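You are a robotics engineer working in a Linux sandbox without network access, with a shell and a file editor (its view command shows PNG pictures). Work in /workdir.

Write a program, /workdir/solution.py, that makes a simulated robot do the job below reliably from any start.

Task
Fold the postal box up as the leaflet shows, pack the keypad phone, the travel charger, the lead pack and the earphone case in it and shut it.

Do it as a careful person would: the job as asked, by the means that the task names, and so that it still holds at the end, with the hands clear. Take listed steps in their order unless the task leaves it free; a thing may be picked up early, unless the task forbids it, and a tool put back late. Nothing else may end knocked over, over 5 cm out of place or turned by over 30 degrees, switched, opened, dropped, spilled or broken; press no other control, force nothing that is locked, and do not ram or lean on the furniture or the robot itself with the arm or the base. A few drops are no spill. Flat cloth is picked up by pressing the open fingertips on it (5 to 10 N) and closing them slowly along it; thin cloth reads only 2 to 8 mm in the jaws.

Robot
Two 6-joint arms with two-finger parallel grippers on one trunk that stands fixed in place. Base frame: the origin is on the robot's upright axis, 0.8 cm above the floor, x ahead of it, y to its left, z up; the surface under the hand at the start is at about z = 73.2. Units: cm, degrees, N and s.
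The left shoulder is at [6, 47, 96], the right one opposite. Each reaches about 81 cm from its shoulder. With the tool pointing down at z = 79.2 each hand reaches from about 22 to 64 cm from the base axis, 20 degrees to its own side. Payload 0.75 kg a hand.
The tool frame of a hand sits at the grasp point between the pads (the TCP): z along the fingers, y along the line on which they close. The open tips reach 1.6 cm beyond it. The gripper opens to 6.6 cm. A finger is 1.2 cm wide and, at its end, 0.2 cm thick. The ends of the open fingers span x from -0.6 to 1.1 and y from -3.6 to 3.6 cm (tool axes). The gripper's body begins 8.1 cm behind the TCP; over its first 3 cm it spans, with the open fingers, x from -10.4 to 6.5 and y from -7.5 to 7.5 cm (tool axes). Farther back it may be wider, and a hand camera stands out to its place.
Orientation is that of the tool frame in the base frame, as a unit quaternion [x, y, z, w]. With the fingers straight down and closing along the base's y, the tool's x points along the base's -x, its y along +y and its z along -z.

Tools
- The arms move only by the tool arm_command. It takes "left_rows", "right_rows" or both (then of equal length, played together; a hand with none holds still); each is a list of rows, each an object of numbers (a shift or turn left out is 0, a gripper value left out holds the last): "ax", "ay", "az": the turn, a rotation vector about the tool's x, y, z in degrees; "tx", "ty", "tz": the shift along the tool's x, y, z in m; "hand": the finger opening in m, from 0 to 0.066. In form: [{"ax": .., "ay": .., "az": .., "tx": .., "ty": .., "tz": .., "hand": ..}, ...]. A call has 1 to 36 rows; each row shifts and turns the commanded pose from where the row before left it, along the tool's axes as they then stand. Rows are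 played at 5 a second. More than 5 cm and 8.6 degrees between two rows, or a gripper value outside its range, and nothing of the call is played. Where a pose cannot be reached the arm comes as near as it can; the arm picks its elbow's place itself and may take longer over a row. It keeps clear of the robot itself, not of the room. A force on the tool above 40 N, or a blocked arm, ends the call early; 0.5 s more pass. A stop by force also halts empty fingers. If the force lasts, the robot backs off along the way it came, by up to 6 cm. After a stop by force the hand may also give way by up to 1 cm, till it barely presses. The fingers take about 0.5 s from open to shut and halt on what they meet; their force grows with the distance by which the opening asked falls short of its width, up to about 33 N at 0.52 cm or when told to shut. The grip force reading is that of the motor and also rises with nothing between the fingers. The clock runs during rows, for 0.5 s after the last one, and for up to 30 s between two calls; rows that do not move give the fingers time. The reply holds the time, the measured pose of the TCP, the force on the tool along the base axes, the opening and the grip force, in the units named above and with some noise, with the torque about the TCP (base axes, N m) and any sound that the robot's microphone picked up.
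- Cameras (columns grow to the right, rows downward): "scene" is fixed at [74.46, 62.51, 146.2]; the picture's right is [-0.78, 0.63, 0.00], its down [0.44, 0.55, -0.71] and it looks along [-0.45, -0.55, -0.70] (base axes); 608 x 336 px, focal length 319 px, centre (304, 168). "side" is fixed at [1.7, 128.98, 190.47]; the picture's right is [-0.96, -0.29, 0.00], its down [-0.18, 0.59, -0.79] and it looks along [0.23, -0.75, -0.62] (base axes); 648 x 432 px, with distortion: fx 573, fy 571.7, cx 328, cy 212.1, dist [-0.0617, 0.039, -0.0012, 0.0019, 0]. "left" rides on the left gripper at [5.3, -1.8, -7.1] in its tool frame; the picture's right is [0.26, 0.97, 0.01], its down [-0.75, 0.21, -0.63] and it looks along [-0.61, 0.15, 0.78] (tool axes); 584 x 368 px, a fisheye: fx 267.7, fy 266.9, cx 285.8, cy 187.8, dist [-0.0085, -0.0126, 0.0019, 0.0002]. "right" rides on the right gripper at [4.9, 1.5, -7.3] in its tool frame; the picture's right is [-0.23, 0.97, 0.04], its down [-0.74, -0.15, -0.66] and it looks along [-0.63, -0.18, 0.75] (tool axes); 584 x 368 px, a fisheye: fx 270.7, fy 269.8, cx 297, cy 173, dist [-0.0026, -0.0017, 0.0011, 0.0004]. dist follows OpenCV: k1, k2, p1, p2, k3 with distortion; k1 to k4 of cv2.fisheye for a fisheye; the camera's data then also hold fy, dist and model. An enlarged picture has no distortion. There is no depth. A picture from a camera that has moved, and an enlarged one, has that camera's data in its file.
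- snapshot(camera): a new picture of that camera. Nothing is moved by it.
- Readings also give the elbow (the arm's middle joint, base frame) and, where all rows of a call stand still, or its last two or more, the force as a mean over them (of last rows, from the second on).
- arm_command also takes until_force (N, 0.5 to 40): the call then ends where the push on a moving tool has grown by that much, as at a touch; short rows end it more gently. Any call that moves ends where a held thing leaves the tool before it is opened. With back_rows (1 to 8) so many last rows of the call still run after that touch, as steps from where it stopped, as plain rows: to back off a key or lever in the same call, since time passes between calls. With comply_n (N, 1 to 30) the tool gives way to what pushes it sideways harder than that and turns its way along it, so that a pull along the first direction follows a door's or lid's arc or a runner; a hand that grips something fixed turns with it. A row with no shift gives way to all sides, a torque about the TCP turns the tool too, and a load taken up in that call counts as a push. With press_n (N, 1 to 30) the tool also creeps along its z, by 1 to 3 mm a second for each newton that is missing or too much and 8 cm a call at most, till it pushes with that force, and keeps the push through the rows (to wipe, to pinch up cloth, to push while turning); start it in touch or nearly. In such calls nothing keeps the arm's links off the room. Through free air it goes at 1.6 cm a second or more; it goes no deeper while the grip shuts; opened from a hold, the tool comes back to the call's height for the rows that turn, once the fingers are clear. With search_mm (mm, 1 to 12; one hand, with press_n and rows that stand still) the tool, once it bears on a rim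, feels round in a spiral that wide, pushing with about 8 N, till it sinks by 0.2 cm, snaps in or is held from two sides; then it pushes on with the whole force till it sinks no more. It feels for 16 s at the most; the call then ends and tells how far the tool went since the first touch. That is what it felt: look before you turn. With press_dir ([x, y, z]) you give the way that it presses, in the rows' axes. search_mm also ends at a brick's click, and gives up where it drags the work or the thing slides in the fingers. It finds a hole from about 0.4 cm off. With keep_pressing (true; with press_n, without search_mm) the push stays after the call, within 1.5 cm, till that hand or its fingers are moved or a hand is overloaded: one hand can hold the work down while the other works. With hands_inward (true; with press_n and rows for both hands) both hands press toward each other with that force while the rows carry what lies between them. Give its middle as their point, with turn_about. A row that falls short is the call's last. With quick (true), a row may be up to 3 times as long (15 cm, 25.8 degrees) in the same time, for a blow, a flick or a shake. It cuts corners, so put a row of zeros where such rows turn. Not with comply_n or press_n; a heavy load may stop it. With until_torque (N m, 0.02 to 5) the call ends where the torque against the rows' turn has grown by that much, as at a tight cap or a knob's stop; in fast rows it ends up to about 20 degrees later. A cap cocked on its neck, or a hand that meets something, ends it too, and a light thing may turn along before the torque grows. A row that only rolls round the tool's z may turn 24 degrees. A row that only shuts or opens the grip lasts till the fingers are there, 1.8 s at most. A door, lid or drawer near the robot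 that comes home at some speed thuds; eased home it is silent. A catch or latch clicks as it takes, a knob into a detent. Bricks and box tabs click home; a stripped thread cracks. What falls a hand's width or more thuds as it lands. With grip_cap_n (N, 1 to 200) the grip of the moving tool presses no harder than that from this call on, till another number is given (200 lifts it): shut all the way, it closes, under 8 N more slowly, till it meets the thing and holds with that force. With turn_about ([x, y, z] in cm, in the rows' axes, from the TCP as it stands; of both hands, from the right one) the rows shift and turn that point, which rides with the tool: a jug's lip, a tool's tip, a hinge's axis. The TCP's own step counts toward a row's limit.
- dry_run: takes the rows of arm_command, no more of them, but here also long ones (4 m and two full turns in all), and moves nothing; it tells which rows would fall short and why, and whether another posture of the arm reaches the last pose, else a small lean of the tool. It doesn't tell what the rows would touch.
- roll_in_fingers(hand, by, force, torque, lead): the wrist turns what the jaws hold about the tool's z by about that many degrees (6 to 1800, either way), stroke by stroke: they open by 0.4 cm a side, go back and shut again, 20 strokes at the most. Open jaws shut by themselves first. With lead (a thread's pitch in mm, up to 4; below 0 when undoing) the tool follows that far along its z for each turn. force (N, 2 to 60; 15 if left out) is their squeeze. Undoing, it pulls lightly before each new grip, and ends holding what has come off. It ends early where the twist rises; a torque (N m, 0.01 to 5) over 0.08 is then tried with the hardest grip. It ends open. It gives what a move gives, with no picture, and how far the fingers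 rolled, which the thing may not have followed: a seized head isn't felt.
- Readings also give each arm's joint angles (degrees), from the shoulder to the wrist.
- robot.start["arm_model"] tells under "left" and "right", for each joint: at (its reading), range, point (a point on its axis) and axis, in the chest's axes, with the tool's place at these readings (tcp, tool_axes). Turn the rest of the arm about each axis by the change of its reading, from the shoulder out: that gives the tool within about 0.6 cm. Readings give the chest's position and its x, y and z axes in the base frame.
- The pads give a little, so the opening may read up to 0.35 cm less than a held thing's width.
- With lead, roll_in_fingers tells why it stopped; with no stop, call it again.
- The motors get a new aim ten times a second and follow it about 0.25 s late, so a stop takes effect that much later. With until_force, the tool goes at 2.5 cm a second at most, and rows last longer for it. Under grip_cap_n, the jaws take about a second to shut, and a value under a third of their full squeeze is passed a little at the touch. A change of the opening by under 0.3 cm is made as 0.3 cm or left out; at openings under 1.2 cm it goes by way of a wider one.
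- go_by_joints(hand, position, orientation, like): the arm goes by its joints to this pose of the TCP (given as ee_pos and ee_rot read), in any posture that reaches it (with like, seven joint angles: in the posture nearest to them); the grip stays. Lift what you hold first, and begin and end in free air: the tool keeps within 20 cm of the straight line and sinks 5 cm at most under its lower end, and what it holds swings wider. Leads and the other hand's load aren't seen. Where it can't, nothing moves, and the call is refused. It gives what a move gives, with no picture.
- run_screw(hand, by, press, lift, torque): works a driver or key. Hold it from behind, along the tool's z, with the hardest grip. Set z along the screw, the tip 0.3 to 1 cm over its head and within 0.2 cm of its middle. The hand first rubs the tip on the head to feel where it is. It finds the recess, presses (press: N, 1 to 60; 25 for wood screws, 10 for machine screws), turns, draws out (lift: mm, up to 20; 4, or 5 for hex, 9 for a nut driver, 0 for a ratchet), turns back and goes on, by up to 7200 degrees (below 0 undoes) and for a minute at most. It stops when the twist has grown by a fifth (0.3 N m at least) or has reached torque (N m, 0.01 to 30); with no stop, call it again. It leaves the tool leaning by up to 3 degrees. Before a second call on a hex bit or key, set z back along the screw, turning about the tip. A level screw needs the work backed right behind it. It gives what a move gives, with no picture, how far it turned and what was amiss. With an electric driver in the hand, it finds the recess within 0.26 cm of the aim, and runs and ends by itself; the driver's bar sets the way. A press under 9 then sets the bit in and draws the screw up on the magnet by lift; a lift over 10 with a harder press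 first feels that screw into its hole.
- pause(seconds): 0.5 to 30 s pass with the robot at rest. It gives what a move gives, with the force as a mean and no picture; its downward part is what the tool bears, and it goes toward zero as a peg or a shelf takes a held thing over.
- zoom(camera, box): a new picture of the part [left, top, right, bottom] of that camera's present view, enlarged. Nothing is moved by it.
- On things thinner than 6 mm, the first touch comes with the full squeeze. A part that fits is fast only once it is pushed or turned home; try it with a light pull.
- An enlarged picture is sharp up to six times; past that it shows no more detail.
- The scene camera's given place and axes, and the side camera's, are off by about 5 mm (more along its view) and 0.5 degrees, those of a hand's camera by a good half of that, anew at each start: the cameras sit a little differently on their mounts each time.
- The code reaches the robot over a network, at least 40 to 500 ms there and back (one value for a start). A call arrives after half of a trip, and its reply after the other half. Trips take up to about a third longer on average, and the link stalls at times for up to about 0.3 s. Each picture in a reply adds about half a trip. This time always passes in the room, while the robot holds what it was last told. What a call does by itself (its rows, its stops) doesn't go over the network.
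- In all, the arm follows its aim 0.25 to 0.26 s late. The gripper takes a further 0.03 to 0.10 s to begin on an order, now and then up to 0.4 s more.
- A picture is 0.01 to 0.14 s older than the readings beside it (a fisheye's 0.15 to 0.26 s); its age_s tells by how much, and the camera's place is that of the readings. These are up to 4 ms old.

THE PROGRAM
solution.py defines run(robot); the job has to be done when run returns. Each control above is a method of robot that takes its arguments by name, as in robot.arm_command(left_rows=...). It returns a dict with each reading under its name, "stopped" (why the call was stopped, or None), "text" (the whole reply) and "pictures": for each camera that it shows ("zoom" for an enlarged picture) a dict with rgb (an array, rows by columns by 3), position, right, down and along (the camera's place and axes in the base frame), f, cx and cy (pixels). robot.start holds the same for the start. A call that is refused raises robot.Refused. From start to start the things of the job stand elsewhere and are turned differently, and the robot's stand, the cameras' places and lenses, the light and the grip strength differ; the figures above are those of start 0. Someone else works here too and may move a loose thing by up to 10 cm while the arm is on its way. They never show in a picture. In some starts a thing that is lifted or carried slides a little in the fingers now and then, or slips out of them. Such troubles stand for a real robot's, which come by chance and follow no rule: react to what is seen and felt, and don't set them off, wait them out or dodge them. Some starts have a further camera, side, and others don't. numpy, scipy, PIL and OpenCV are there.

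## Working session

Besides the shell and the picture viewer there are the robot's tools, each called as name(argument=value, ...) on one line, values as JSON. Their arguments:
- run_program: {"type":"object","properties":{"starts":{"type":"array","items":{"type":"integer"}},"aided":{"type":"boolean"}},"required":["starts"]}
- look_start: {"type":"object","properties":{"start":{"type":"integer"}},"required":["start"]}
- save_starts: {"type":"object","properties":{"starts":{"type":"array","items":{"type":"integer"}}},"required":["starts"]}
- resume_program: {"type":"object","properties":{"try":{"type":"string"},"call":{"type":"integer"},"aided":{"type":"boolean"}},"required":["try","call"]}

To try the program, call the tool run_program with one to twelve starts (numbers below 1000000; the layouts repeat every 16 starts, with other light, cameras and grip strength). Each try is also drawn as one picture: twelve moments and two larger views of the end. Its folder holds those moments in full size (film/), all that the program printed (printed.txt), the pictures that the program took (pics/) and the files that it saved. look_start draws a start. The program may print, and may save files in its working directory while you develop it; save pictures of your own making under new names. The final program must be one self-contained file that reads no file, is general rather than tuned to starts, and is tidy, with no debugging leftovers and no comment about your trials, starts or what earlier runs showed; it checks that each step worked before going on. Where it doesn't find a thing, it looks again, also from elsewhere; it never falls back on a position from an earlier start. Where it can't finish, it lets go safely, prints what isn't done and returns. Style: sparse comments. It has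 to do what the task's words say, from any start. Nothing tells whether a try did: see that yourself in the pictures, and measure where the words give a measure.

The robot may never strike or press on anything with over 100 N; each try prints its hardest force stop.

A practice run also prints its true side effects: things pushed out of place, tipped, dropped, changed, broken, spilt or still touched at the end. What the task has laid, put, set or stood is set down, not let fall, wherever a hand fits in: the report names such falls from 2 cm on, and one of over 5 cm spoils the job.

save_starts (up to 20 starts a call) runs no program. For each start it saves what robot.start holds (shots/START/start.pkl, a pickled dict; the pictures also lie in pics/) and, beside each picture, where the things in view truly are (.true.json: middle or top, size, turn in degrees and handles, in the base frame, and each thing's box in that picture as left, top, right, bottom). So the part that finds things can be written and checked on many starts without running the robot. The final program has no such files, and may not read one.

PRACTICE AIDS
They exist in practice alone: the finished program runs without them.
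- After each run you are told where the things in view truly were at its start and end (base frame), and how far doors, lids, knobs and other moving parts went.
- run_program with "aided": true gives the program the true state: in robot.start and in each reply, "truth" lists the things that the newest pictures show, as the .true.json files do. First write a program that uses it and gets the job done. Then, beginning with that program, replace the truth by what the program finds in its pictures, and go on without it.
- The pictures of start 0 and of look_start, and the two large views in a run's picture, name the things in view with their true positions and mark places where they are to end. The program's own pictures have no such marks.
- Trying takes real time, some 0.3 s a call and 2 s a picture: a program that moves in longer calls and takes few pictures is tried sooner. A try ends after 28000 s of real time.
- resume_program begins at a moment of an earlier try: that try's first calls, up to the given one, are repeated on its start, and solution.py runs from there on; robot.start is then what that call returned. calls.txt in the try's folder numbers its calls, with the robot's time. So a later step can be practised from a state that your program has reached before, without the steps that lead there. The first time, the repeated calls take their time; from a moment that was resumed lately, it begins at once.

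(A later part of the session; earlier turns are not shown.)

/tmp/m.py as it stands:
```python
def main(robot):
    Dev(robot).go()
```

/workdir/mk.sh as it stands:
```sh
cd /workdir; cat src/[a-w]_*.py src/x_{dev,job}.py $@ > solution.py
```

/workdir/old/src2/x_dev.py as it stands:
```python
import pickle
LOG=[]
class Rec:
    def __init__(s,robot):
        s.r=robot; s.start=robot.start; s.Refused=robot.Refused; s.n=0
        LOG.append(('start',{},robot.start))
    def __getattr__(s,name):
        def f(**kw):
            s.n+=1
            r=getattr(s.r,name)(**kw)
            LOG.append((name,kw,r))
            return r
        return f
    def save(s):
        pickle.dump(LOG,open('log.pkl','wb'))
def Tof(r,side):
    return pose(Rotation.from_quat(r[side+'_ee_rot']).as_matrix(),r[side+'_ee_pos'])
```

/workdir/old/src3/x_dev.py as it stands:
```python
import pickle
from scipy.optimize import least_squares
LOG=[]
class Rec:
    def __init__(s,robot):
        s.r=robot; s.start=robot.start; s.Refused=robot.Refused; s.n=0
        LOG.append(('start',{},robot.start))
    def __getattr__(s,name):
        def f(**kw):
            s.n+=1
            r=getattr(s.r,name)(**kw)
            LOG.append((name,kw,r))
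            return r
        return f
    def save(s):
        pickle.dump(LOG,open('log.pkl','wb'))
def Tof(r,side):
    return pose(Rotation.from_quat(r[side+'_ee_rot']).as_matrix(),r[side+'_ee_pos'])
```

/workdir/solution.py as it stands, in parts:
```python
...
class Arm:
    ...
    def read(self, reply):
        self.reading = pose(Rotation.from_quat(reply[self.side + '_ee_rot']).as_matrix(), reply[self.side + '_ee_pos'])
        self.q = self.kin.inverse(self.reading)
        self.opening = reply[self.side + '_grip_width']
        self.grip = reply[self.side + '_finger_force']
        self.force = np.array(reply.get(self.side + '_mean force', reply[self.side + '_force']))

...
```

```bash
cd /workdir && cat src/h_x_survey.py src/x_dev.py lg.py
```

```text
TENT_WIDTH, TENT_DEPTH, TENT_HEIGHT = 42.4, 19.3, 26.5


class Surveyor(Watcher):
    """Gets to know the table, and uses the flat blank as a target for measuring the arms' and cameras' errors."""

    def balance(self, sights, pts, tint, ranks):
        """Takes the colour cast out of each camera by the darker or the brighter of these points."""
        for camera in {sight.camera for sight in sights}:
            seen = np.vstack([sample(sight.rgb, sight.pixels(pts))[sight.sees(pts, [PLATFORM])]
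                              for sight in sights if sight.camera is camera])
            if len(seen) > 40:
                low, high = np.percentile(seen.sum(1), ranks)
                gains = tint / (np.median(seen[(seen.sum(1) >= low) & (seen.sum(1) <= high)], 0) + 1)
                camera.gains = gains / gains.mean()
        for sight in sights:
            sight.develop()

    def calibrate(self, sights, reaches):
        self.fit(sights, {'place': np.array([5, 5, 2, 10]), **{sight.camera: sight.camera.SPREAD for sight in sights}}, reaches)
        self.table = self.box.place[2, 3] - HALF
        return self.agreement(sights)

    def find_blank(self, sights):
        def attempt(place):
            self.box.place = place
            for sight in sights:
                sight.camera.errors = 0 * sight.camera.SPREAD
            self.balance(sights, apply(place, FACES.point), CARD_TINT, (40, 85))
            return self.calibrate(sights, (4, 4, 3, 2, 1.5, 1, 0.6, 0.4))

        self.box = Box(shift(42, 0, self.table))
        self.balance(sights, block(np.arange(28, 62, 2), np.arange(-48, 49, 2), [self.table]), np.array([0.97, 1, 1.03]), (10, 40))
        return attempt(max(self.guesses(sights, 25, [(yaw - 50, yaw, yaw + 50) for yaw in range(0, 360, 90)]), key=attempt))

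    def find_leaflet(self, sights):
        """The leaflet is a white tent that stands on the dark mat."""
        across = np.linspace(-0.48, 0.48, 15) * TENT_WIDTH
        face = np.array([(t * TENT_DEPTH / 2, y, t * TENT_HEIGHT) for t in (0.03, 0.1, 0.3, 0.6) for y in across])
        around = np.vstack([block((-1, -3), across, [0]), block((0, 2, 4), np.r_[across[[0, -1]] * 1.1, across[[0, -1]] * 1.2], [0])])
        masks = [sight.softened(2 * sight.pale + sight.card - 1, 0.7, (60, 0, self.table)) for sight in sights]

        def place(p):
            return shift(p.x, p.y, self.table) @ turn(Z, p.yaw)

        def cost(p):
            return sum(sign * sample(mask, sight.pixels(apply(place(p), pts))).sum(1)
                       for sight, mask in zip(sights, masks) for sign, pts in ((-1, face), (1.5, around)))

        foot = place(min((self.search(cost, dict(x=(45, 62, 85), y=(-30, 0, 30), yaw=(-40, 0, 40))) for _ in range(3)), key=lambda p: p.score))
        self.fixtures = [prism(rectangle(inset, TENT_DEPTH - inset, -TENT_WIDTH / 2, TENT_WIDTH / 2), -1, top * TENT_HEIGHT) @ inv(foot)
                         for inset, top in ((0, 0.3), (2.9, 0.63), (6, 1))]

    def plan_view(self, sights, masks):
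        """For each square centimetre of the table's plane, the share of the pictures in which a mask holds."""
        grid = block(np.arange(110), np.arange(-80, 80), [self.table])
        seen = np.array([sight.sees(grid, self.fixtures + [PLATFORM]) for sight in sights])
        marked = np.array([sample(mask, sight.pixels(grid)) for sight, mask in zip(sights, masks)])
        return grid, np.float32((marked * seen).sum(0) / (seen.sum(0) + 0.1))

    def find_top(self, sights):
        """The table has a wooden rim round its mat."""
        grid, wood = self.plan_view(sights, [sight.card for sight in sights])
        wood = cv2.GaussianBlur((wood * (distance(self.box.solids(None, self.box.place), grid) > 1)).reshape(110, -1).T, (0, 0), 1.5)
        along = np.linspace(-0.48, 0.48, 40)
        ring = np.vstack([block((-0.5, 0.5), along, [0]), block(along[::2], (-0.5, 0.5), [0])])

        def line(p, ring, margin):
            return apply(shift(p.x, p.y) @ turn(Z, p.yaw), ring * vec(p.depth + margin, p.width + margin, 0)[..., None, :])[..., :2]

        def cost(p):
            return (sample(wood, line(p, ring, -11) - grid[0, :2]) - sample(wood, line(p, ring, -2) - grid[0, :2])).sum(1)

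        ranges = dict(x=(40, 58, 75), y=(-20, 0, 20), yaw=(-25, 0, 25), depth=(62, 70, 78), width=(108, 120, 132))
        best = min((self.search(cost, ranges, 50) for _ in range(4)), key=lambda p: p.score)
        self.top = line(best, vec(*rectangle(-0.5, 0.5, -0.5, 0.5).T, 0), 0)

    def find_item(self, name, sights):
        """Notes the thing where most of these pictures agree that it lies."""
        others = self.things(self.items.get(name))
        hiding = self.fixtures + [PLATFORM] + self.box.solids(None, self.box.place)
        found = [(weight, item) for sight in sights for weight, item in sight.spot(name, self.table, self.top, hiding)
                 if name != 'travel charger' or distance(others, item.place[:3, 3]) > 0]

        def support(entry):
            return entry[0] + sum(weight for weight, item in found if gap(item.place, entry[1].place)[0] < 1.5)

        if found:
            self.items[name] = max(found, key=support)[1]
        return bool(found)

    def find_clutter(self, sights):
        grid, taken = self.plan_view(sights, [sight.card + sight.pale for sight in sights])
        known = self.fixtures + self.things() + self.box.solids(None, self.box.place)
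        for hull in clumps(grid[(taken > 0.7) & (distance(known, grid) > 4) & (outside_by(self.top, grid) < -4), :2], 1):
            place, length, width = enclosing(hull, self.table)
            if width > 3:
                self.fixtures.append(prism(rectangle(-length, length, -width, width) / 2, -1, 12) @ inv(place))

    def viewpoints(self, arm, target, near, far, slant=52, count=1000):
        """Free poses, as joint angles, from which the hand's camera has the target just beyond the fingers."""
        draw = self.random.uniform
        R = rot(Z, draw(-180, 180, count)) @ rot(X, slant * draw(0, 1, count) ** 0.7) @ rot(Z, draw(-180, 180, count)) @ DOWN
        T = pose(R, target + draw(-3, 3, (count, 3)) * (1, 1, 0)) @ shift(z=-draw(near, far, count)) @ turn(X, -12) @ inv(arm.camera)
        cost, q = self.hand_cost(arm, T, WIDE, self.box.solids(None, self.box.place), room=4)
        other, balls = self.other(arm), arm.balls(q, WIDE)
        cost += self.crowding(balls, other.balls(other.aim, other.opening)) + short_of(-T[:, 2, 2], 0.45)
        cost += short_of(distance(self.fixtures + [PLATFORM], balls[0][:, :-7]) - balls[1][:-7], 3).max(1)
        return q[cost == 0]

    def look_from(self, arm, q):
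        self.travel(arm, arm.true_pose(q), WIDE, rest=2)
        return self.snap(arm)

    def tour(self, arm, count=12):
        """Pictures of the blank with the joints in as many different positions as may be."""
        options = self.viewpoints(arm, apply(self.box.place, 7.5 * Y) + 8 * arm.sign * Y, 24, 36)
        chosen, sights = [arm.aim], []
        for _ in range(count):
            chosen.append(options[norm((options[:, None] - chosen) / options.std(0)).min(1).argmax()])
        while len(chosen) > 1:
            chosen = sorted(chosen[1:], key=lambda q: gap(arm.goal, arm.true_pose(q))[1] + np.abs(q - arm.aim).max())
            sights.append(self.look_from(arm, chosen[0]))
        self.park(arm)
        return sights

    def peek(self, target, near, far, slant=52):
        """A picture of the target by a free hand."""
        options = [(arm, q) for arm in self.arms if not arm.engaged for q in self.viewpoints(arm, target, near, far, slant)[:3]]
        return [self.look_from(*min(options, key=lambda option: np.abs(option[1] - option[0].aim).max()))] if options else []

    def overview(self):
        return [self.snap(camera) for camera in self.stands + self.arms]

    def close_ups(self):
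        corners = apply(self.box.place, self.box.corners())
        return [self.enlarge(stand, np.vstack([corners, corners + 5 * Z])) for stand in self.stands]

    def survey(self):
        sights = [Sight(self.robot.start['pictures'][camera.side], camera, self.arms) for camera in self.stands + self.arms]
        for _ in range(3):
            self.find_blank(sights)
            self.find_leaflet(sights)
            for arm in self.arms:
                self.park(arm)
            first = self.close_ups() + self.overview()
            self.find_blank(first)
            toured = [sight for arm in self.arms for sight in self.tour(arm)]
            sights = self.overview()
            self.balance(first + toured + sights, apply(self.box.place, FACES.point), CARD_TINT, (40, 85))
            self.calibrate(first + toured + sights, (2.5, 2, 1.5, 1, 0.6, 0.4, 0.25))
            if min(map(self.agreement, (first, toured, sights))) > 0.65:
                break
        else:
            raise Failed('the blank is not to be found')
        self.find_top(toured + sights)
        for name in ITEMS:
            if not self.find_item(name, toured + sights):
                self.locate(name)
        self.find_clutter(toured + sights)

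    def look(self, loose=()):
        sights = self.close_ups() + [self.snap(arm) for arm in self.arms]
        for _ in range(3):
            if self.measure(sights, loose):
                break
            more = self.peek(apply(self.box.place, self.box.crease(loose[0].names[0])[:3, 3]), 16, 28)
            if not more:
                break
            sights += more

    def locate(self, name):
        """Looks at a thing from close above, and all over the table where it is not there."""
        for attempt in range(12):
            if name in self.items and self.find_item(name, self.peek(self.items[name].place[:3, 3], 19, 28, 22 + 4 * attempt)):
                return self.items[name]
            if attempt and not self.find_item(name, self.overview()):
                self.find_item(name, self.peek(vec(45, (35, -35, 12, -12)[attempt % 4], self.table), 28, 38))
        raise Failed(f'the {name} is not to be found')
import pickle
LOG=[]
def _slim(r): return {**r,'pictures':{k:{a:b for a,b in v.items() if a!='rgb'} for k,v in r.get('pictures',{}).items()}}
class Rec:
    def __init__(s,robot):
        s.r=robot; s.start=robot.start; s.Refused=robot.Refused; s.n=0; s.truth={}
        LOG.append(('start',{},_slim(robot.start),0))
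    def __getattr__(s,name):
        def f(**kw):
            s.n+=1
            r=getattr(s.r,name)(**kw)
            LOG.append((name,kw,_slim(r),s.n))
            if name=='arm_command':
                s.truth={}
                for l in r['text'].split('\n'):
                    if 'short by' in l or 'thud' in l or 'crack' in l: print('  TEXT',s.n,l[:10],l[-90:])
            s.truth.update({t['name']:t for t in r.get('truth',[])})
            return r
        return f
    def save(s):
        pickle.dump(LOG,open('log.pkl','wb'))
# python lg.py RUN first last
import sys,pickle,numpy as np
L=pickle.load(open(f'/workdir/runs/{sys.argv[1]}/log.pkl','rb'))
for name,kw,r,n in L:
    if int(sys.argv[2])<=n<=int(sys.argv[3]) and name=='arm_command':
        b=[t for t in r.get('truth',[]) if t['name']=='postal box']
        print(n,' | '.join(f"{s[0].upper()}{len(kw[s+'_rows'])} {np.round(r[s+'_ee_pos'],1).tolist()} F{np.round(r[s+'_force']).astype(int).tolist()} w{r[s+'_grip_width']}"+(f" q{np.round(r[s+'_joint angles']).astype(int).tolist()}" if len(sys.argv)>4 else '') for s in('left','right') if s+'_rows' in kw),'box',b and (b[0]['centre'],b[0]['yaw']),*[l[:330] for l in r['text'].split('\n') if any(w in l for w in('short','stopped','click','thud'))])
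```

```bash
cd /workdir && bash mk.sh /tmp/m.py && python -c "import ast;ast.parse(open('solution.py').read())" && ls runs | tail -10
```

```text
070_start6
071_start6
072_start17
072_start19
072_start21
072_start22
072_start24
072_start28
072_start31
072_start36
```

run_program(starts=[22,28,19,24], aided=true)

```text
start 22: the program ran to its end; ended at 2040 s after 1306 calls; force stops 3, the hardest at 40 N; side effects: none; picture: runs/073_start22/film.png
truly, at the start (base frame, cm): postal box middle [42.6, 4.8, 75.0], turned -170.0 degrees; keypad phone middle [28.9, 32.0, 75.7], turned 128.0 degrees; postal box inside top [42.6, 4.6, 75.1], turned -170.0 degrees; travel charger middle [50.0, 32.9, 75.8], turned 174.0 degrees; lead pack middle [46.4, -41.3, 75.8], turned -123.0 degrees; earphone case middle [38.7, -36.0, 75.8], turned -59.0 degrees; postal box right back ear middle [31.0, -8.4, 75.0], turned to 0.0 degrees (shut 90.0, open 0.0); postal box right front ear middle [27.2, 13.6, 75.0], turned to -0.0 degrees (shut 90.0, open 0.0); postal box wall top middle [40.2, 18.5, 75.0], turned to -0.0 degrees (shut 90.0, open 0.0); postal box right lid wing middle [33.9, -19.1, 75.0], turned to 0.0 degrees (shut 90.0, open 0.0); postal box inner wall middle [39.7, 21.2, 75.0], turned to -0.0 degrees (shut 90.0, open 0.0); postal box front wall middle [40.7, 15.7, 75.0], turned to -0.0 degrees (shut 90.0, open 0.0); postal box right side middle [29.1, 2.5, 75.0], turned to 0.0 degrees (shut 90.0, open 0.0); postal box back wall middle [44.4, -6.2, 75.0], turned to -0.0 degrees (shut 90.0, open 0.0); postal box lid middle [46.2, -16.6, 75.0], turned to 0.0 degrees (shut 90.0, open 0.0); postal box left front ear middle [54.1, 18.2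, 75.0], turned to -0.0 degrees (shut 90.0, open 0.0)
truly, at the end (base frame, cm): postal box middle [42.8, -7.0, 75.0], turned -151.0 degrees; keypad phone middle [47.3, -9.0, 76.0], turned -61.0 degrees; postal box inside top [42.8, -7.1, 75.1], turned -151.0 degrees; travel charger middle [51.2, 33.9, 75.8], turned -163.0 degrees; lead pack middle [45.3, -2.1, 76.1], turned -61.0 degrees; earphone case middle [38.9, -13.1, 76.1], turned -149.0 degrees; postal box wall top middle [38.7, 0.3, 79.9], turned to 83.4 degrees (shut 90.0, open 0.0); postal box front wall middle [38.5, 0.6, 77.4], turned to 89.4 degrees (shut 90.0, open 0.0); postal box inner wall middle [38.9, 0.0, 77.6], turned to 95.7 degrees (shut 90.0, open 0.0); postal box right lid wing middle [41.4, -26.3, 84.4], turned to 93.0 degrees (shut 90.0, open 0.0); postal box lid flap middle [52.8, -25.1, 91.8], turned to 66.1 degrees (shut 90.0, open 0.0); postal box right side middle [33.0, -12.4, 77.4], turned to 88.8 degrees (shut 90.0, open 0.0); postal box left side middle [52.6, -1.5, 77.4], turned to 89.0 degrees (shut 90.0, open 0.0); postal box lid middle [51.3, -22.4, 83.1], turned to 44.6 degrees (shut 90.0, open 0.0); postal box right back ear middle [39.5, -18.4, 77.5], turned to 88.2 degrees (shut 90.0, open 0.0); postal box left back ear middle [54.3, -10.3, 77.5], turned to 85.6 degrees (shut 90.0, open 0.0)
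truly, parts that move: postal box right back ear turns from 90 (shut) to 0 (open) degrees: 0 at the start, -53.9 to 162.7 on the way, 88.2 at the end; postal box right front ear turns from 90 (shut) to 0 (open) degrees: -0 at the start, -53.9 to 168.2 on the way, 89.9 at the end; postal box wall top turns from 90 (shut) to 0 (open) degrees: -0 at the start, -0.1 to 140.9 on the way, 83.4 at the end; postal box right lid wing turns from 90 (shut) to 0 (open) degrees: 0 at the start, 0 to 172 on the way, 93 at the end; postal box inner wall turns from 90 (shut) to 0 (open) degrees: -0 at the start, -1.4 to 111 on the way, 95.7 at the end; postal box front wall turns from 90 (shut) to 0 (open) degrees: -0 at the start, -0.2 to 90.7 on the way, 89.4 at the end; postal box right side turns from 90 (shut) to 0 (open) degrees: 0 at the start, 0 to 154.3 on the way, 88.8 at the end; postal box back wall turns from 90 (shut) to 0 (open) degrees: -0 at the start, -1.2 to 42.9 on the way, 14.1 at the end
Traceback (most recent call last):
  File "solution.py", line 703, in travel
    self.send({arm: track}, rest)
    ~~~~~~~~~^^^^^^^^^^^^^^^^^^^^
  File "solution.py", line 583, in send
    raise Failed(stop)
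<run_path>.Failed: stopped in row 25 (right hand): the arm was blocked; the commanded pose is now the measured one

start 28: the program ran to its end; ended at 2244 s after 1402 calls; force stops 3, the hardest at 40 N; side effects: post box on the floor; picture: runs/073_start28/film.png
truly, at the start (base frame, cm): postal box middle [42.2, -2.1, 73.6], turned -176.0 degrees; keypad phone middle [43.6, 25.2, 74.2], turned 86.0 degrees; postal box inside top [42.2, -2.2, 73.7], turned -176.0 degrees; travel charger middle [47.7, -45.6, 74.5], turned 55.0 degrees; lead pack middle [63.3, 21.8, 74.5], turned -115.0 degrees; earphone case middle [59.1, -34.2, 74.4], turned -70.0 degrees; postal box back wall middle [42.9, -13.2, 73.6], turned to -0.0 degrees (shut 90.0, open 0.0); postal box lid middle [43.5, -23.7, 73.6], turned to 0.0 degrees (shut 90.0, open 0.0); postal box right back ear middle [29.3, -13.9, 73.6], turned to 0.0 degrees (shut 90.0, open 0.0); postal box right lid wing middle [31.0, -24.8, 73.6], turned to 0.0 degrees (shut 90.0, open 0.0); postal box right front ear middle [27.9, 8.3, 73.6], turned to -0.0 degrees (shut 90.0, open 0.0); postal box wall top middle [41.3, 11.8, 73.6], turned to -0.0 degrees (shut 90.0, open 0.0); postal box inner wall middle [41.2, 14.6, 73.6], turned to -0.0 degrees (shut 90.0, open 0.0); postal box front wall middle [41.5, 9.1, 73.6], turned to -0.0 degrees (shut 90.0, open 0.0); postal box lid flap middle [44.2, -33.9, 73.6], turned to 0.0 degrees (shut 90.0, open 0.0); postal box right side middle [28.6, -2.9, 73.6], turned to 0.0 degrees (shut 90.0, open 0.0)
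truly, at the end (base frame, cm): postal box middle [24.3, -7.1, 4.1], turned -98.0 degrees; keypad phone middle [48.5, 4.8, 74.2], turned -89.0 degrees; travel charger middle [47.7, -45.6, 74.5], turned 55.0 degrees; lead pack middle [48.3, 9.0, 75.3], turned -89.0 degrees; earphone case middle [39.1, 4.6, 74.4], turned 2.0 degrees; leaflet middle [77.2, -8.5, 86.7], turned -90.0 degrees
truly, parts that move: postal box back wall turns from 90 (shut) to 0 (open) degrees: -0 at the start, -1.3 to 67.2 on the way, 56 at the end; postal box lid turns from 90 (shut) to 0 (open) degrees: 0 at the start, -2.2 to 52.7 on the way, 48.4 at the end; postal box right back ear turns from 90 (shut) to 0 (open) degrees: 0 at the start, -78 to 164.9 on the way, 85 at the end; postal box right lid wing turns from 90 (shut) to 0 (open) degrees: 0 at the start, 0 to 168.8 on the way, 75.2 at the end; postal box right front ear turns from 90 (shut) to 0 (open) degrees: -0 at the start, -78.1 to 165.3 on the way, 89.3 at the end; postal box wall top turns from 90 (shut) to 0 (open) degrees: -0 at the start, -0 to 139.2 on the way, 92.6 at the end; postal box inner wall turns from 90 (shut) to 0 (open) degrees: -0 at the start, -1.4 to 111 on the way, 80 at the end; postal box front wall turns from 90 (shut) to 0 (open) degrees: -0 at the start, -0 to 90.8 on the way, 14.8 at the end
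Traceback (most recent call last):
  File "solution.py", line 1926, in locate
    n=s.robot.n;it=super().locate(name);t=s.robot.truth.get(name)
                   ~~~~~~~~~~~~~~^^^^^^
  File "solution.py", line 1470, in locate
    raise Failed(f'the {name} is not to be found')
<run_path>.Failed: the lead pack is not to be found

start 19: the program ran to its end; ended at 1250 s after 736 calls; force stops 0; side effects: none; picture: runs/073_start19/film.png
truly, at the start (base frame, cm): postal box middle [38.6, 10.2, 75.1], turned -179.0 degrees; keypad phone middle [59.1, 43.2, 75.8], turned -23.0 degrees; postal box inside top [38.6, 10.1, 75.2], turned -179.0 degrees; travel charger middle [59.5, -24.5, 76.0], turned -156.0 degrees; lead pack middle [44.7, 36.4, 75.9], turned 133.0 degrees; earphone case middle [61.3, -39.0, 75.9], turned 76.0 degrees; postal box inner wall middle [38.4, 26.9, 75.1], turned to -0.0 degrees (shut 90.0, open 0.0); postal box wall top middle [38.5, 24.1, 75.1], turned to -0.0 degrees (shut 90.0, open 0.0); postal box front wall middle [38.5, 21.4, 75.1], turned to -0.0 degrees (shut 90.0, open 0.0); postal box right front ear middle [24.9, 21.3, 75.1], turned to -0.0 degrees (shut 90.0, open 0.0); postal box left front ear middle [52.1, 21.6, 75.1], turned to -0.0 degrees (shut 90.0, open 0.0); postal box lid middle [38.9, -11.5, 75.1], turned to 0.0 degrees (shut 90.0, open 0.0); postal box right lid wing middle [26.3, -12.0, 75.1], turned to 0.0 degrees (shut 90.0, open 0.0); postal box back wall middle [38.8, -0.9, 75.1], turned to -0.0 degrees (shut 90.0, open 0.0); postal box right side middle [25.0, 10.1, 75.1], turned to 0.0 degrees (shut 90.0, open 0.0); postal box right back ear middle [25.2, -1.0, 75.1], turned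 to 0.0 degrees (shut 90.0, open 0.0)
truly, at the end (base frame, cm): postal box middle [41.1, -4.9, 75.1], turned -167.0 degrees; keypad phone middle [59.1, 43.2, 75.8], turned -23.0 degrees; postal box inside top [41.1, -5.1, 75.2], turned -167.0 degrees; travel charger middle [51.8, -45.5, 76.0], turned -157.0 degrees; lead pack middle [45.1, 40.1, 75.9], turned 133.0 degrees; earphone case middle [61.3, -39.0, 75.9], turned 76.0 degrees; postal box left back ear middle [51.7, -11.5, 77.9], turned to 80.4 degrees (shut 90.0, open 0.0); postal box back wall middle [43.6, -15.7, 75.1], turned to -0.0 degrees (shut 90.0, open 0.0); postal box left side middle [52.4, -2.3, 77.5], turned to 80.5 degrees (shut 90.0, open 0.0); postal box inner wall middle [38.0, 8.7, 81.0], turned to 1.3 degrees (shut 90.0, open 0.0); postal box wall top middle [38.3, 7.0, 78.9], turned to 3.2 degrees (shut 90.0, open 0.0); postal box right back ear middle [34.7, -15.2, 77.7], turned to 84.0 degrees (shut 90.0, open 0.0); postal box right front ear middle [31.0, 1.5, 77.7], turned to 85.7 degrees (shut 90.0, open 0.0); postal box front wall middle [38.8, 5.2, 76.9], turned to 46.5 degrees (shut 90.0, open 0.0); postal box left front ear middle [47.6, 5.6, 78.0], turned to 81.9 degrees (shut 90.0, open 0.0); postal box right side middle [30.1, -7.4, 77.5], turned to 86.8 degrees (shut 90.0, open 0.0)
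truly, parts that move: postal box inner wall turns from 90 (shut) to 0 (open) degrees: -0 at the start, -0 to 11.6 on the way, 1.3 at the end; postal box wall top turns from 90 (shut) to 0 (open) degrees: -0 at the start, -0 to 14.6 on the way, 3.2 at the end; postal box front wall turns from 90 (shut) to 0 (open) degrees: -0 at the start, -0 to 86.8 on the way, 46.5 at the end; postal box right front ear turns from 90 (shut) to 0 (open) degrees: -0 at the start, -77.7 to 165.5 on the way, 85.7 at the end; postal box left front ear turns from 90 (shut) to 0 (open) degrees: -0 at the start, -36.3 to 158.7 on the way, 81.9 at the end; postal box lid turns from 90 (shut) to 0 (open) degrees: 0 at the start, 0 to 0.2 on the way, -0 at the end; postal box right lid wing turns from 90 (shut) to 0 (open) degrees: 0 at the start, 0 to 0.1 on the way, 0.1 at the end; postal box back wall turns from 90 (shut) to 0 (open) degrees: -0 at the start, -0.3 to 0.1 on the way, -0 at the end
Traceback (most recent call last):
  File "solution.py", line 1833, in roll_front_wall
    self.fold(['rim'], 62, self.sweep, lambda name, tries: Hem(self.box, ON_BASE, 160 + 3 * tries))
    ~~~~~~~~~^^^^^^^^^^^^^^^^^^^^^^^^^^^^^^^^^^^^^^^^^^^^^^^^^^^^^^^^^^^^^^^^^^^^^^^^^^^^^^^^^^^^^^
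  File "solution.py", line 1821, in fold
    raise Failed(f'the {name} does not stay folded')
<run_path>.Failed: the rim does not stay folded

start 24: the program ran to its end; ended at 913 s after 554 calls; force stops 0; side effects: none; picture: runs/073_start24/film.png
truly, at the start (base frame, cm): postal box middle [45.3, -1.3, 74.0], turned 169.0 degrees; keypad phone middle [45.3, 33.3, 74.7], turned -114.0 degrees; postal box inside top [45.3, -1.5, 74.1], turned 169.0 degrees; travel charger middle [44.3, -48.1, 75.0], turned 9.0 degrees; lead pack middle [31.8, -44.2, 74.9], turned -13.0 degrees; earphone case middle [62.4, 26.5, 74.9], turned 24.0 degrees; postal box right lid wing middle [28.8, -20.5, 74.0], turned to 0.0 degrees (shut 90.0, open 0.0); postal box right back ear middle [29.9, -9.6, 74.0], turned to 0.0 degrees (shut 90.0, open 0.0); postal box lid middle [41.2, -22.6, 74.0], turned to 0.0 degrees (shut 90.0, open 0.0); postal box back wall middle [43.2, -12.2, 74.0], turned to -0.0 degrees (shut 90.0, open 0.0); postal box right side middle [31.9, 1.3, 74.0], turned to 0.0 degrees (shut 90.0, open 0.0); postal box right front ear middle [34.1, 12.3, 74.0], turned to -0.0 degrees (shut 90.0, open 0.0); postal box lid flap middle [39.3, -32.6, 74.0], turned to 0.0 degrees (shut 90.0, open 0.0); postal box front wall middle [47.4, 9.6, 74.0], turned to -0.0 degrees (shut 90.0, open 0.0); postal box wall top middle [48.0, 12.4, 74.0], turned to -0.0 degrees (shut 90.0, open 0.0); postal box left lid wing middle [53.5, -25.3, 74.0], turned to 0.0 degrees (shut 90.0, open 0.0)
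truly, at the end (base frame, cm): postal box middle [45.7, -3.6, 74.0], turned -169.0 degrees; keypad phone middle [45.3, 33.3, 74.7], turned -114.0 degrees; postal box inside top [45.7, -3.8, 74.1], turned -169.0 degrees; travel charger middle [43.2, -57.1, 75.0], turned 10.0 degrees; lead pack middle [32.7, -57.2, 74.9], turned -15.0 degrees; earphone case middle [62.4, 26.5, 74.9], turned 24.0 degrees; postal box right front ear middle [35.6, 2.6, 76.9], turned to 95.1 degrees (shut 90.0, open 0.0); postal box right side middle [34.3, -5.8, 76.4], turned to 79.3 degrees (shut 90.0, open 0.0); postal box inner wall middle [42.6, 12.7, 74.0], turned to -0.0 degrees (shut 90.0, open 0.0); postal box wall top middle [43.1, 10.0, 74.0], turned to -0.0 degrees (shut 90.0, open 0.0); postal box front wall middle [43.6, 7.3, 74.0], turned to 0.2 degrees (shut 90.0, open 0.0); postal box right back ear middle [38.6, -13.8, 76.9], turned to 82.9 degrees (shut 90.0, open 0.0); postal box left front ear middle [52.9, 6.7, 77.1], turned to 80.2 degrees (shut 90.0, open 0.0); postal box back wall middle [47.8, -14.6, 74.0], turned to -0.0 degrees (shut 90.0, open 0.0); postal box left side middle [57.3, -1.4, 76.3], turned to 74.2 degrees (shut 90.0, open 0.0); postal box left back ear middle [56.4, -10.5, 77.1], turned to 81.3 degrees (shut 90.0, open 0.0)
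truly, parts that move: postal box right lid wing turns from 90 (shut) to 0 (open) degrees: 0 at the start, 0 to 0 on the way, 0 at the end; postal box right back ear turns from 90 (shut) to 0 (open) degrees: 0 at the start, -74.3 to 160.8 on the way, 82.9 at the end; postal box lid turns from 90 (shut) to 0 (open) degrees: 0 at the start, 0 to 0.1 on the way, -0 at the end; postal box back wall turns from 90 (shut) to 0 (open) degrees: -0 at the start, -0.3 to -0 on the way, -0 at the end; postal box right side turns from 90 (shut) to 0 (open) degrees: 0 at the start, 0 to 159.8 on the way, 79.3 at the end; postal box right front ear turns from 90 (shut) to 0 (open) degrees: -0 at the start, -74.4 to 167.8 on the way, 95.1 at the end; postal box lid flap turns from 90 (shut) to 0 (open) degrees: 0 at the start, 0 to 0 on the way, 0 at the end; postal box front wall turns from 90 (shut) to 0 (open) degrees: -0 at the start, -0 to 0.3 on the way, 0.2 at the end
Traceback (most recent call last):
  File "solution.py", line 1829, in turn_in_ears
    self.fold(EARS, 78, self.tuck, lambda name, tries: Tuck(self.box, name, ON_BASE, 163 + 2 * tries))
    ~~~~~~~~~^^^^^^^^^^^^^^^^^^^^^^^^^^^^^^^^^^^^^^^^^^^^^^^^^^^^^^^^^^^^^^^^^^^^^^^^^^^^^^^^^^^^^^^^^
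  File "solution.py", line 1821, in fold
    raise Failed(f'the {name} does not stay folded')
<run_path>.Failed: the front ear+ does not stay folded
```

```bash
cd /workdir && cat > dv.sh <<'E'
grep -v '^    \.' /workdir/runs/$1/dev.txt | sed 's/ plan .*fault/ plan fault/; s/ score.*\(left\|right\)/ \1/' | cut -c1-${2:-170}
E
bash dv.sh 073_start22
```

```text
survey 65 [-0.1   0.19  0.05]
DONE survey 65 t=134 
CK 65 Sweep side+ 171 t=134
 plan fault=0.0 right
  look 76 [42.5  5. ] -170.0 d0.11 ag0.94  
  look 89 [43.2  5.1] -169.0 d0.09 ag0.95  side+=4/4 front ear+=0/0 back ear+=0/0
  look 102 [44.5  5.2] -166.0 d0.13 ag0.95  side+=12/12 front ear+=0/0 back ear+=-2/0
  look 125 [44.9  5.3] -166.0 d0.06 ag0.91  side+=86/87 front ear+=-30/-32 back ear+=-30/-32
CK 125 Sweep side- 171 t=222
 place [44.9  5.3] -166.0 -> [38.2  5.7] -133.0 fault 0.2
  item 131 keypad phone calls 2 err [-0.1  0.1] 0 [0.4 0.4] box [ 14.6 -24.4] tilt 0
 transfer 131 keypad phone [25.  25.6] -> [25.  34.9] dx=0.0 dy=9.3 yaw=-1.4 along=0.0 pitch=1.0 spin=180.0 flip=180.0 fault=0.0 left
  look 153 [44.9  5.3] -166.0 d0.06 ag0.93  
  look 165 [38.4  5.5] -134.0 d0.09 ag0.76  
 plan fault=0.1 left
  look 176 [38.3  5.5] -134.0 d0.04 ag0.89  
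  look 188 [38.3  5.3] -134.0 d0.06 ag0.86  side-=4/3 front ear-=1/0 back ear-=-0/0
  look 198 [38.3  5.2] -135.0 d0.11 ag0.85  side-=23/22 front ear-=-0/0 back ear-=-1/0
  look 219 [38.3  5.2] -135.0 d0.14 ag0.88  side-=82/83 front ear-=-11/-11 back ear-=-11/-11
DONE raise_sides 219 t=368 side+=84 front ear+=-31 back ear+=-30 side-=82 front ear-=-11 back ear-=-11
CK 219 Tuck back ear+ 163 t=368
 plan fault=0.0 right
  look 231 [38.2  5.2] -135.0 d0.09 ag0.81  
  look 246 [38.2  5.2] -135.0 d0.10 ag0.90  back ear+=84/84
CK 246 Tuck front ear- 163 t=418
 plan fault=0.0 left
  look 258 [38.2  5.2] -135.0 d0.09 ag0.92  
  look 273 [38.2  5.1] -135.0 d0.11 ag0.89 UNSURE front ear-=86/86
  look 275 [38.2  5.1] -135.0 d0.10 ag0.87 UNSURE front ear-=86/86
  look 277 [38.2  5.1] -135.0 d0.10 ag0.83 UNSURE front ear-=87/86
CK 279 Tuck front ear+ 163 t=481
 place [38.2  5.1] -135.0 -> [47.2 -6.1] -145.0 fault 0.0
  look 288 [38.2  5.1] -135.0 d0.09 ag0.78  
  look 302 [47.1 -6.2] -145.0 d0.09 ag0.86  
 plan fault=0.0 left
  look 313 [47.1 -6.2] -145.0 d0.11 ag0.89  
  look 328 [47.1 -6.4] -145.0 d0.12 ag0.88  front ear+=87/86
CK 328 Tuck back ear- 163 t=552
 place [47.1 -6.4] -145.0 -> [46.2  4.3] 173.0 fault 0.0
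  item 334 earphone case calls 2 err [-0.2  0.1] 1 [-0.1 -0.3] box [23.8 19.3] tilt 0
 transfer 334 earphone case [ 38.6 -35.8] -> [ 41.6 -48.2] dx=3.0 dy=-12.4 yaw=-0.4 along=0.0 pitch=0.2 spin=0.0 flip=0.0 fault=0.0 right
  look 359 [47.1 -6.3] -145.0 d0.06 ag0.87  
  look 373 [46.6  4.4] 173.0 d0.08 ag0.83  
 plan fault=0.0 right
  look 385 [46.6  4.3] 173.0 d0.09 ag0.84  
  look 400 [46.5  4.3] 173.0 d0.17 ag0.84  back ear-=77/79
CK 400 Sweep side+ 97 t=666
 plan fault=0.0 left
  look 412 [46.6  4.4] 173.0 d0.18 ag0.82  
  look 428 [46.5  4.2] 173.0 d0.15 ag0.82  side+=86/88
CK 428 Sweep side- 97 t=712
 place [46.5  4.2] 173.0 -> [39.1  7.7] -148.0 fault 0.0
  look 437 [46.5  4.1] 173.0 d0.17 ag0.80  
  look 451 [39.2  7.6] -148.0 d0.04 ag0.79  
 plan fault=0.0 left
  look 463 [39.1  7.5] -148.0 d0.04 ag0.82  
  look 479 [39.1  7.5] -148.0 d0.09 ag0.80  side-=83/84 front ear-=89/85!
CK 479 Sweep side- 115 t=781
 plan fault=0.0 left
  look 491 [39.1  7.5] -148.0 d0.03 ag0.82  front ear-=90/85!
  look 508 [38.7  7.4] -148.0 d0.03 ag0.79  side-=83/84 front ear-=91/85!
CK 508 Sweep side- 133 t=827
 plan fault=0.0 left
  look 519 [38.7  7.3] -148.0 d0.05 ag0.83  front ear-=91/85!
  look 537 [38.3  7.1] -148.0 d0.06 ag0.79  side-=83/84 front ear-=92/85!
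CK 537 Sweep side+ 115 t=864
 plan fault=0.0 right
  look 549 [38.4  7.2] -148.0 d0.09 ag0.85  front ear-=92/85!
  look 566 [38.6  7.4] -148.0 d0.05 ag0.83  side+=92/88
DONE turn_in_ears 566 t=909 side+=92 front ear+=89 back ear+=80 side-=83 front ear-=88 back ear-=78
CK 566 Hem front 160 t=909
 plan fault=0.0 left
  look 579 [38.6  7.4] -148.0 d0.05 ag0.85  
  look 594 [38.5  7.2] -148.0 d0.04 ag0.83  front=-0/0 rim=2/-0
  look 607 [38.4  7.2] -149.0 d0.05 ag0.85  front=-0/-0 rim=10/11
  look 625 [38.5  7.1] -149.0 d0.08 ag0.83  front=3/1 rim=71/72
CK 625 Roll front 89 t=999
 plan fault=0.3 left
  look 637 [38.4  7. ] -149.0 d0.12 ag0.87  
  look 651 [38.5  6.7] -149.0 d0.19 ag0.87  front=11/11 inner=9/1! rim=67/72!
  look 676 [38.6  6.6] -149.0 d0.22 ag0.83  front=89/89 inner=106/96! front ear-=82/90!
DONE roll_front_wall 676 t=1082 front=89 rim=87 inner=106 side+=88 front ear+=88 back ear+=85 side-=87 front ear-=82 back ear-=80
CK 676 Sweep wing+ 172 t=1082
 place [38.6  6.6] -149.0 -> [33.9 20.5] -138.0 fault 0.0
  look 685 [38.5  6.6] -149.0 d0.17 ag0.86  front ear-=82/90! rim=88/83! inner=104/96!
  look 699 [33.9 20.5] -138.0 d0.13 ag0.82  front ear-=83/90! rim=88/83! inner=104/96!
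 plan fault=0.0 right
  look 710 [33.8 20.7] -138.0 d0.06 ag0.74  side+=83/89! inner=106/96!
  look 723 [33.8 20.7] -138.0 d0.20 ag0.71  wing+=0/0 inner=107/96!
  look 736 [34.1 21. ] -138.0 d0.16 ag0.71  wing+=0/0 inner=108/96!
  look 749 [34.3 21.2] -136.0 d0.12 ag0.71  wing+=1/1 inner=109/96!
  look 762 [34.6 21.5] -136.0 d0.11 ag0.70  wing+=1/1 inner=109/96!
trying again: stopped in row 7 (right hand): the force on the tool passed its limit at 40 N (the readings are from after the stop); the commanded pose is now the measured
  look 772 [34.6 21.8] -135.0 d0.09 ag0.74  wing+=1/1 back ear+=88/83! side+=82/89! inner=110/96!
CK 772 Sweep wing+ 174 t=1220
 plan fault=0.0 right
  look 782 [34.6 21.8] -135.0 d0.12 ag0.76  back ear+=89/83! side+=79/89!
  look 797 [34.6 21.9] -134.0 d0.09 ag0.75  wing+=19/19 back ear+=89/83! side+=80/89!
  look 819 [34.6 21.9] -134.0 d0.11 ag0.74  wing+=92/93 back ear+=87/83! side+=83/89!
CK 819 Sweep wing- 172 t=1289
 place [34.6 21.9] -134.0 -> [50.2 13.5] 157.0 fault 0.2
  look 829 [34.6 21.9] -134.0 d0.12 ag0.75  inner=112/96! front=84/89! front ear+=83/90!
  look 842 [50.5 13.7] 157.0 d0.12 ag0.87  front ear+=84/90! inner=112/96!
 plan fault=0.2 right
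  look 853 [50.5 13.7] 157.0 d0.06 ag0.93  inner=111/96!
  look 866 [50.4 13.8] 157.0 d0.11 ag0.92  wing-=28/27 inner=111/96!
  look 887 [50.3 13.9] 157.0 d0.08 ag0.94  wing-=93/94 inner=111/96! front ear+=84/90!
CK 887 Sweep flap 122 t=1386
 plan fault=0.2 right
  look 898 [50.3 13.9] 157.0 d0.10 ag0.93  inner=111/96!
  look 910 [49.7 14.3] 158.0 d0.08 ag0.91  flap=0/0 inner=111/96!
  look 922 [49.8 15.2] 158.0 d0.11 ag0.93  flap=-0/0 back ear-=73/78! inner=111/96!
  look 933 [50.4 17.4] 157.0 d0.12 ag0.94  flap=-0/0 back ear-=74/78! inner=111/96!
  TEXT 937 right hand  arm can: row 5 (row 5: the arm would meet the other arm; short by 0.5 cm and 1.0 degrees)
  TEXT 938 right hand  arm can: row 1 (row 1: the arm would meet the other arm; short by 0.4 cm and 0.0 degrees)
trying again: stopped in row 2 (left hand): the arm was blocked (hand on something outside); the commanded pose is now the measured one
  look 945 [50.5 17.7] 157.0 d0.10 ag0.93  flap=-0/0 back ear-=73/78! inner=111/96!
CK 945 Sweep flap 128 t=1462
 place [50.5 17.7] 157.0 -> [45.8 20.4] 163.0 fault 0.0
  look 954 [50.4 17.7] 157.0 d0.10 ag0.85  rim=64/83! inner=111/96! front ear+=84/90!
  look 964 [45.8 20.6] 163.0 d0.10 ag0.85  front ear+=84/90! rim=63/83! inner=111/96!
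 plan fault=0.0 right
  look 975 [45.7 20.6] 163.0 d0.07 ag0.91  inner=111/96!
  look 986 [45.7 21.4] 164.0 d0.06 ag0.93  flap=5/4 inner=111/96!
  look 997 [46.4 22.6] 162.0 d0.05 ag0.93  flap=24/24 inner=111/96!
  look 1015 [46.4 22.6] 162.0 d0.01 ag0.90  flap=67/67 side-=84/89! inner=111/96!
DONE fold_lid_edges 1015 t=1560 front=93 rim=62 inner=111 flap=67 side+=88 front ear+=84 back ear+=80 wing+=92 side-=84 front ear-=85 back ear-=75 wing-=94
CK 1015 Lid back 120 t=1560
 place [46.4 22.6] 162.0 -> [41.4 10.5] -154.0 fault 0.0
  look 1024 [46.4 22.6] 162.0 d0.07 ag0.84  front ear+=84/90! rim=60/83! inner=111/96!
  look 1036 [41.7 10.7] -153.0 d0.12 ag0.86  front ear+=83/90! rim=60/83! inner=111/96!
 plan fault=0.0 right
  look 1047 [41.7 10.6] -153.0 d0.25 ag0.88  inner=111/96! rim=60/83! flap=71/67! front ear+=83/90! front ear-=82/90!
  look 1059 [41.6 10.7] -153.0 d0.09 ag0.83  back=4/4 lid=1/2 inner=111/96! rim=60/83! front ear-=82/90!
  look 1078 [41.6 10.8] -153.0 d0.04 ag0.85  back=7/nan lid=29/28 rim=59/83! inner=111/96! front ear-=82/90!
CK 1078 Lid back 125 t=1669
 plan fault=0.1 right
  look 1089 [41.5 10.9] -153.0 d0.03 ag0.85  inner=111/96! rim=59/83! front ear-=82/90!
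  look 1107 [41.5 10.8] -153.0 d0.05 ag0.84  back=7/8 lid=35/34 rim=58/83! inner=111/96! front ear-=82/90!
CK 1107 Lid back 130 t=1715
 plan fault=0.3 right
  look 1118 [41.6 10.9] -154.0 d0.05 ag0.85  inner=111/96! rim=59/83! front ear+=82/90!
  look 1136 [41.5 10.8] -153.0 d0.09 ag0.86  back=15/nan lid=51/49 rim=57/83! inner=112/96! front ear+=82/90!
CK 1136 Lid back 135 t=1762
 plan fault=0.3 right
trying again: stopped in row 4 (left hand): the force on the tool passed its limit at 40 N (the readings are from after the stop); the commanded pose is now the measured 
  look 1143 [43.7  7.4] -155.0 d0.07 ag0.88  back=13/15 lid=50/nan rim=57/83! inner=112/96! front ear+=82/90! front ear-=82/90!
CK 1143 Lid back 140 t=1778
 plan fault=0.4 right
trying again: stopped in row 3 (left hand): the force on the tool passed its limit at 40 N (the readings are from after the stop); the commanded pose is now the measured 
  look 1152 [45.9  3.7] -156.0 d0.05 ag0.85  back=14/15 lid=47/nan rim=57/83! inner=112/96! front ear-=82/90!
DONE raise_back_wall 1152 t=1794 front=90 rim=57 inner=112 back=14 lid=47 flap=66 side+=88 front ear+=81 back ear+=90 wing+=92 side-=88 front ear-=82 back ear-=87 wing-=9
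  item 1154 earphone case calls 2 err [-0.3  0.1] 1 [-0.1 -0.2] box [25.3 45.6] tilt 0
CK 1154 Put earphone case  t=1803
 plan fault=0.0 right
 transfer 1154 earphone case [ 41.7 -48.2] -> [42.1 -2.1] along=-0.0 pitch=-0.0 spin=0.0 flip=0.0 fault=0.0 right
  look 1179 [45.8  3.4] -157.0 d0.07 ag0.85  rim=57/83! inner=112/96! front ear+=82/90!
  item 1183 earphone case calls 4 err [-0.2  0. ] 0 [-0.6 -0.3] box [6.1 3.5] tilt 0
  item 1185 keypad phone calls 2 err [0.1 0.2] 0 [0.4 0.4] box [  7.4 -37.2] tilt 0
CK 1185 Put keypad phone  t=1859
 place [45.8  3.4] -157.0 -> [43.8  8.8] -154.0 fault 0.0
  look 1194 [45.9  3.4] -157.0 d0.11 ag0.82  rim=57/83! inner=112/96! front ear+=81/90!
  look 1208 [44.1  8.8] -155.0 d0.16 ag0.82  front ear+=81/90! rim=57/83! inner=112/96!
  item 1210 keypad phone calls 2 err [0.1 0.2] 0 [0.3 0.3] box [  6.4 -31.8] tilt 0
 plan fault=0.0 left
 transfer 1210 keypad phone [24.6 34.9] -> [48.7  6.6] along=0.0 pitch=3.9 spin=180.0 flip=0.0 fault=0.0 left
  look 1235 [44.   8.8] -155.0 d0.16 ag0.84  rim=53/83! inner=113/96!
  item 1237 keypad phone calls 2 err [0.2 0.3] 0 [0.3 0.9] box [-2.8  4. ] tilt 0
  item 1239 lead pack calls 2 err [-0.2  0.1] 0 [0.2 0.2] box [19.3 46.3] tilt 0
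CK 1239 Put lead pack  t=1939
 place [44.   8.8] -155.0 -> [42.5 -7. ] -151.0 fault 0.0
  look 1248 [44.1  8.8] -155.0 d0.16 ag0.82  rim=48/83! inner=114/96! front ear+=82/90!
  look 1262 [42.7 -6.9] -151.0 d0.14 ag0.75  front ear+=81/90! rim=47/83! inner=114/96!
trying again: stopped in row 18 (right hand): the arm was blocked; the commanded pose is now the measured one
  look 1267 [42.6 -6.8] -151.0 d0.02 ag0.79  rim=47/83! inner=114/96! front ear+=80/90!
  item 1269 lead pack calls 2 err [-0.3  0. ] 0 [0.2 0.3] box [13.4 31.9] tilt 0
CK 1269 Put lead pack  t=1974
 plan fault=0.0 right
 transfer 1269 lead pack [ 46.4 -41.2] -> [45.2 -2. ] along=0.1 pitch=2.9 spin=0.0 flip=0.0 fault=0.0 right
  look 1293 [42.7 -6.9] -151.0 d0.13 ag0.77  rim=40/83! inner=115/96! front ear+=80/90! front ear-=80/90!
  item 1297 lead pack calls 4 err [-0.2  0.2] 0 [0.2 0.2] box [-4.6 -2.9] tilt 0
Traceback (most recent call last):
  File "solution.py", line 1421, in peek
    return [self.look_from(*min(options, key=lambda option: np.abs(option[1] - option[0].aim).max()))] if options else []
            ~~~~~~~~~~~~~~^^^^^^^^^^^^^^^^^^^^^^^^^^^^^^^^^^^^^^^^^^^^^^^^^^^^^^^^^^^^^^^^^^^^^^^^^^^
  File "solution.py", line 1403, in look_from
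    self.travel(arm, arm.true_pose(q), WIDE, rest=2)
    ~~~~~~~~~~~^^^^^^^^^^^^^^^^^^^^^^^^^^^^^^^^^^^^^
  File "solution.py", line 703, in travel
    self.send({arm: track}, rest)
    ~~~~~~~~~^^^^^^^^^^^^^^^^^^^^
  File "solution.py", line 583, in send
    raise Failed(stop)
<run_path>.Failed: stopped in row 25 (right hand): the arm was blocked; the commanded pose is now the measured one
```

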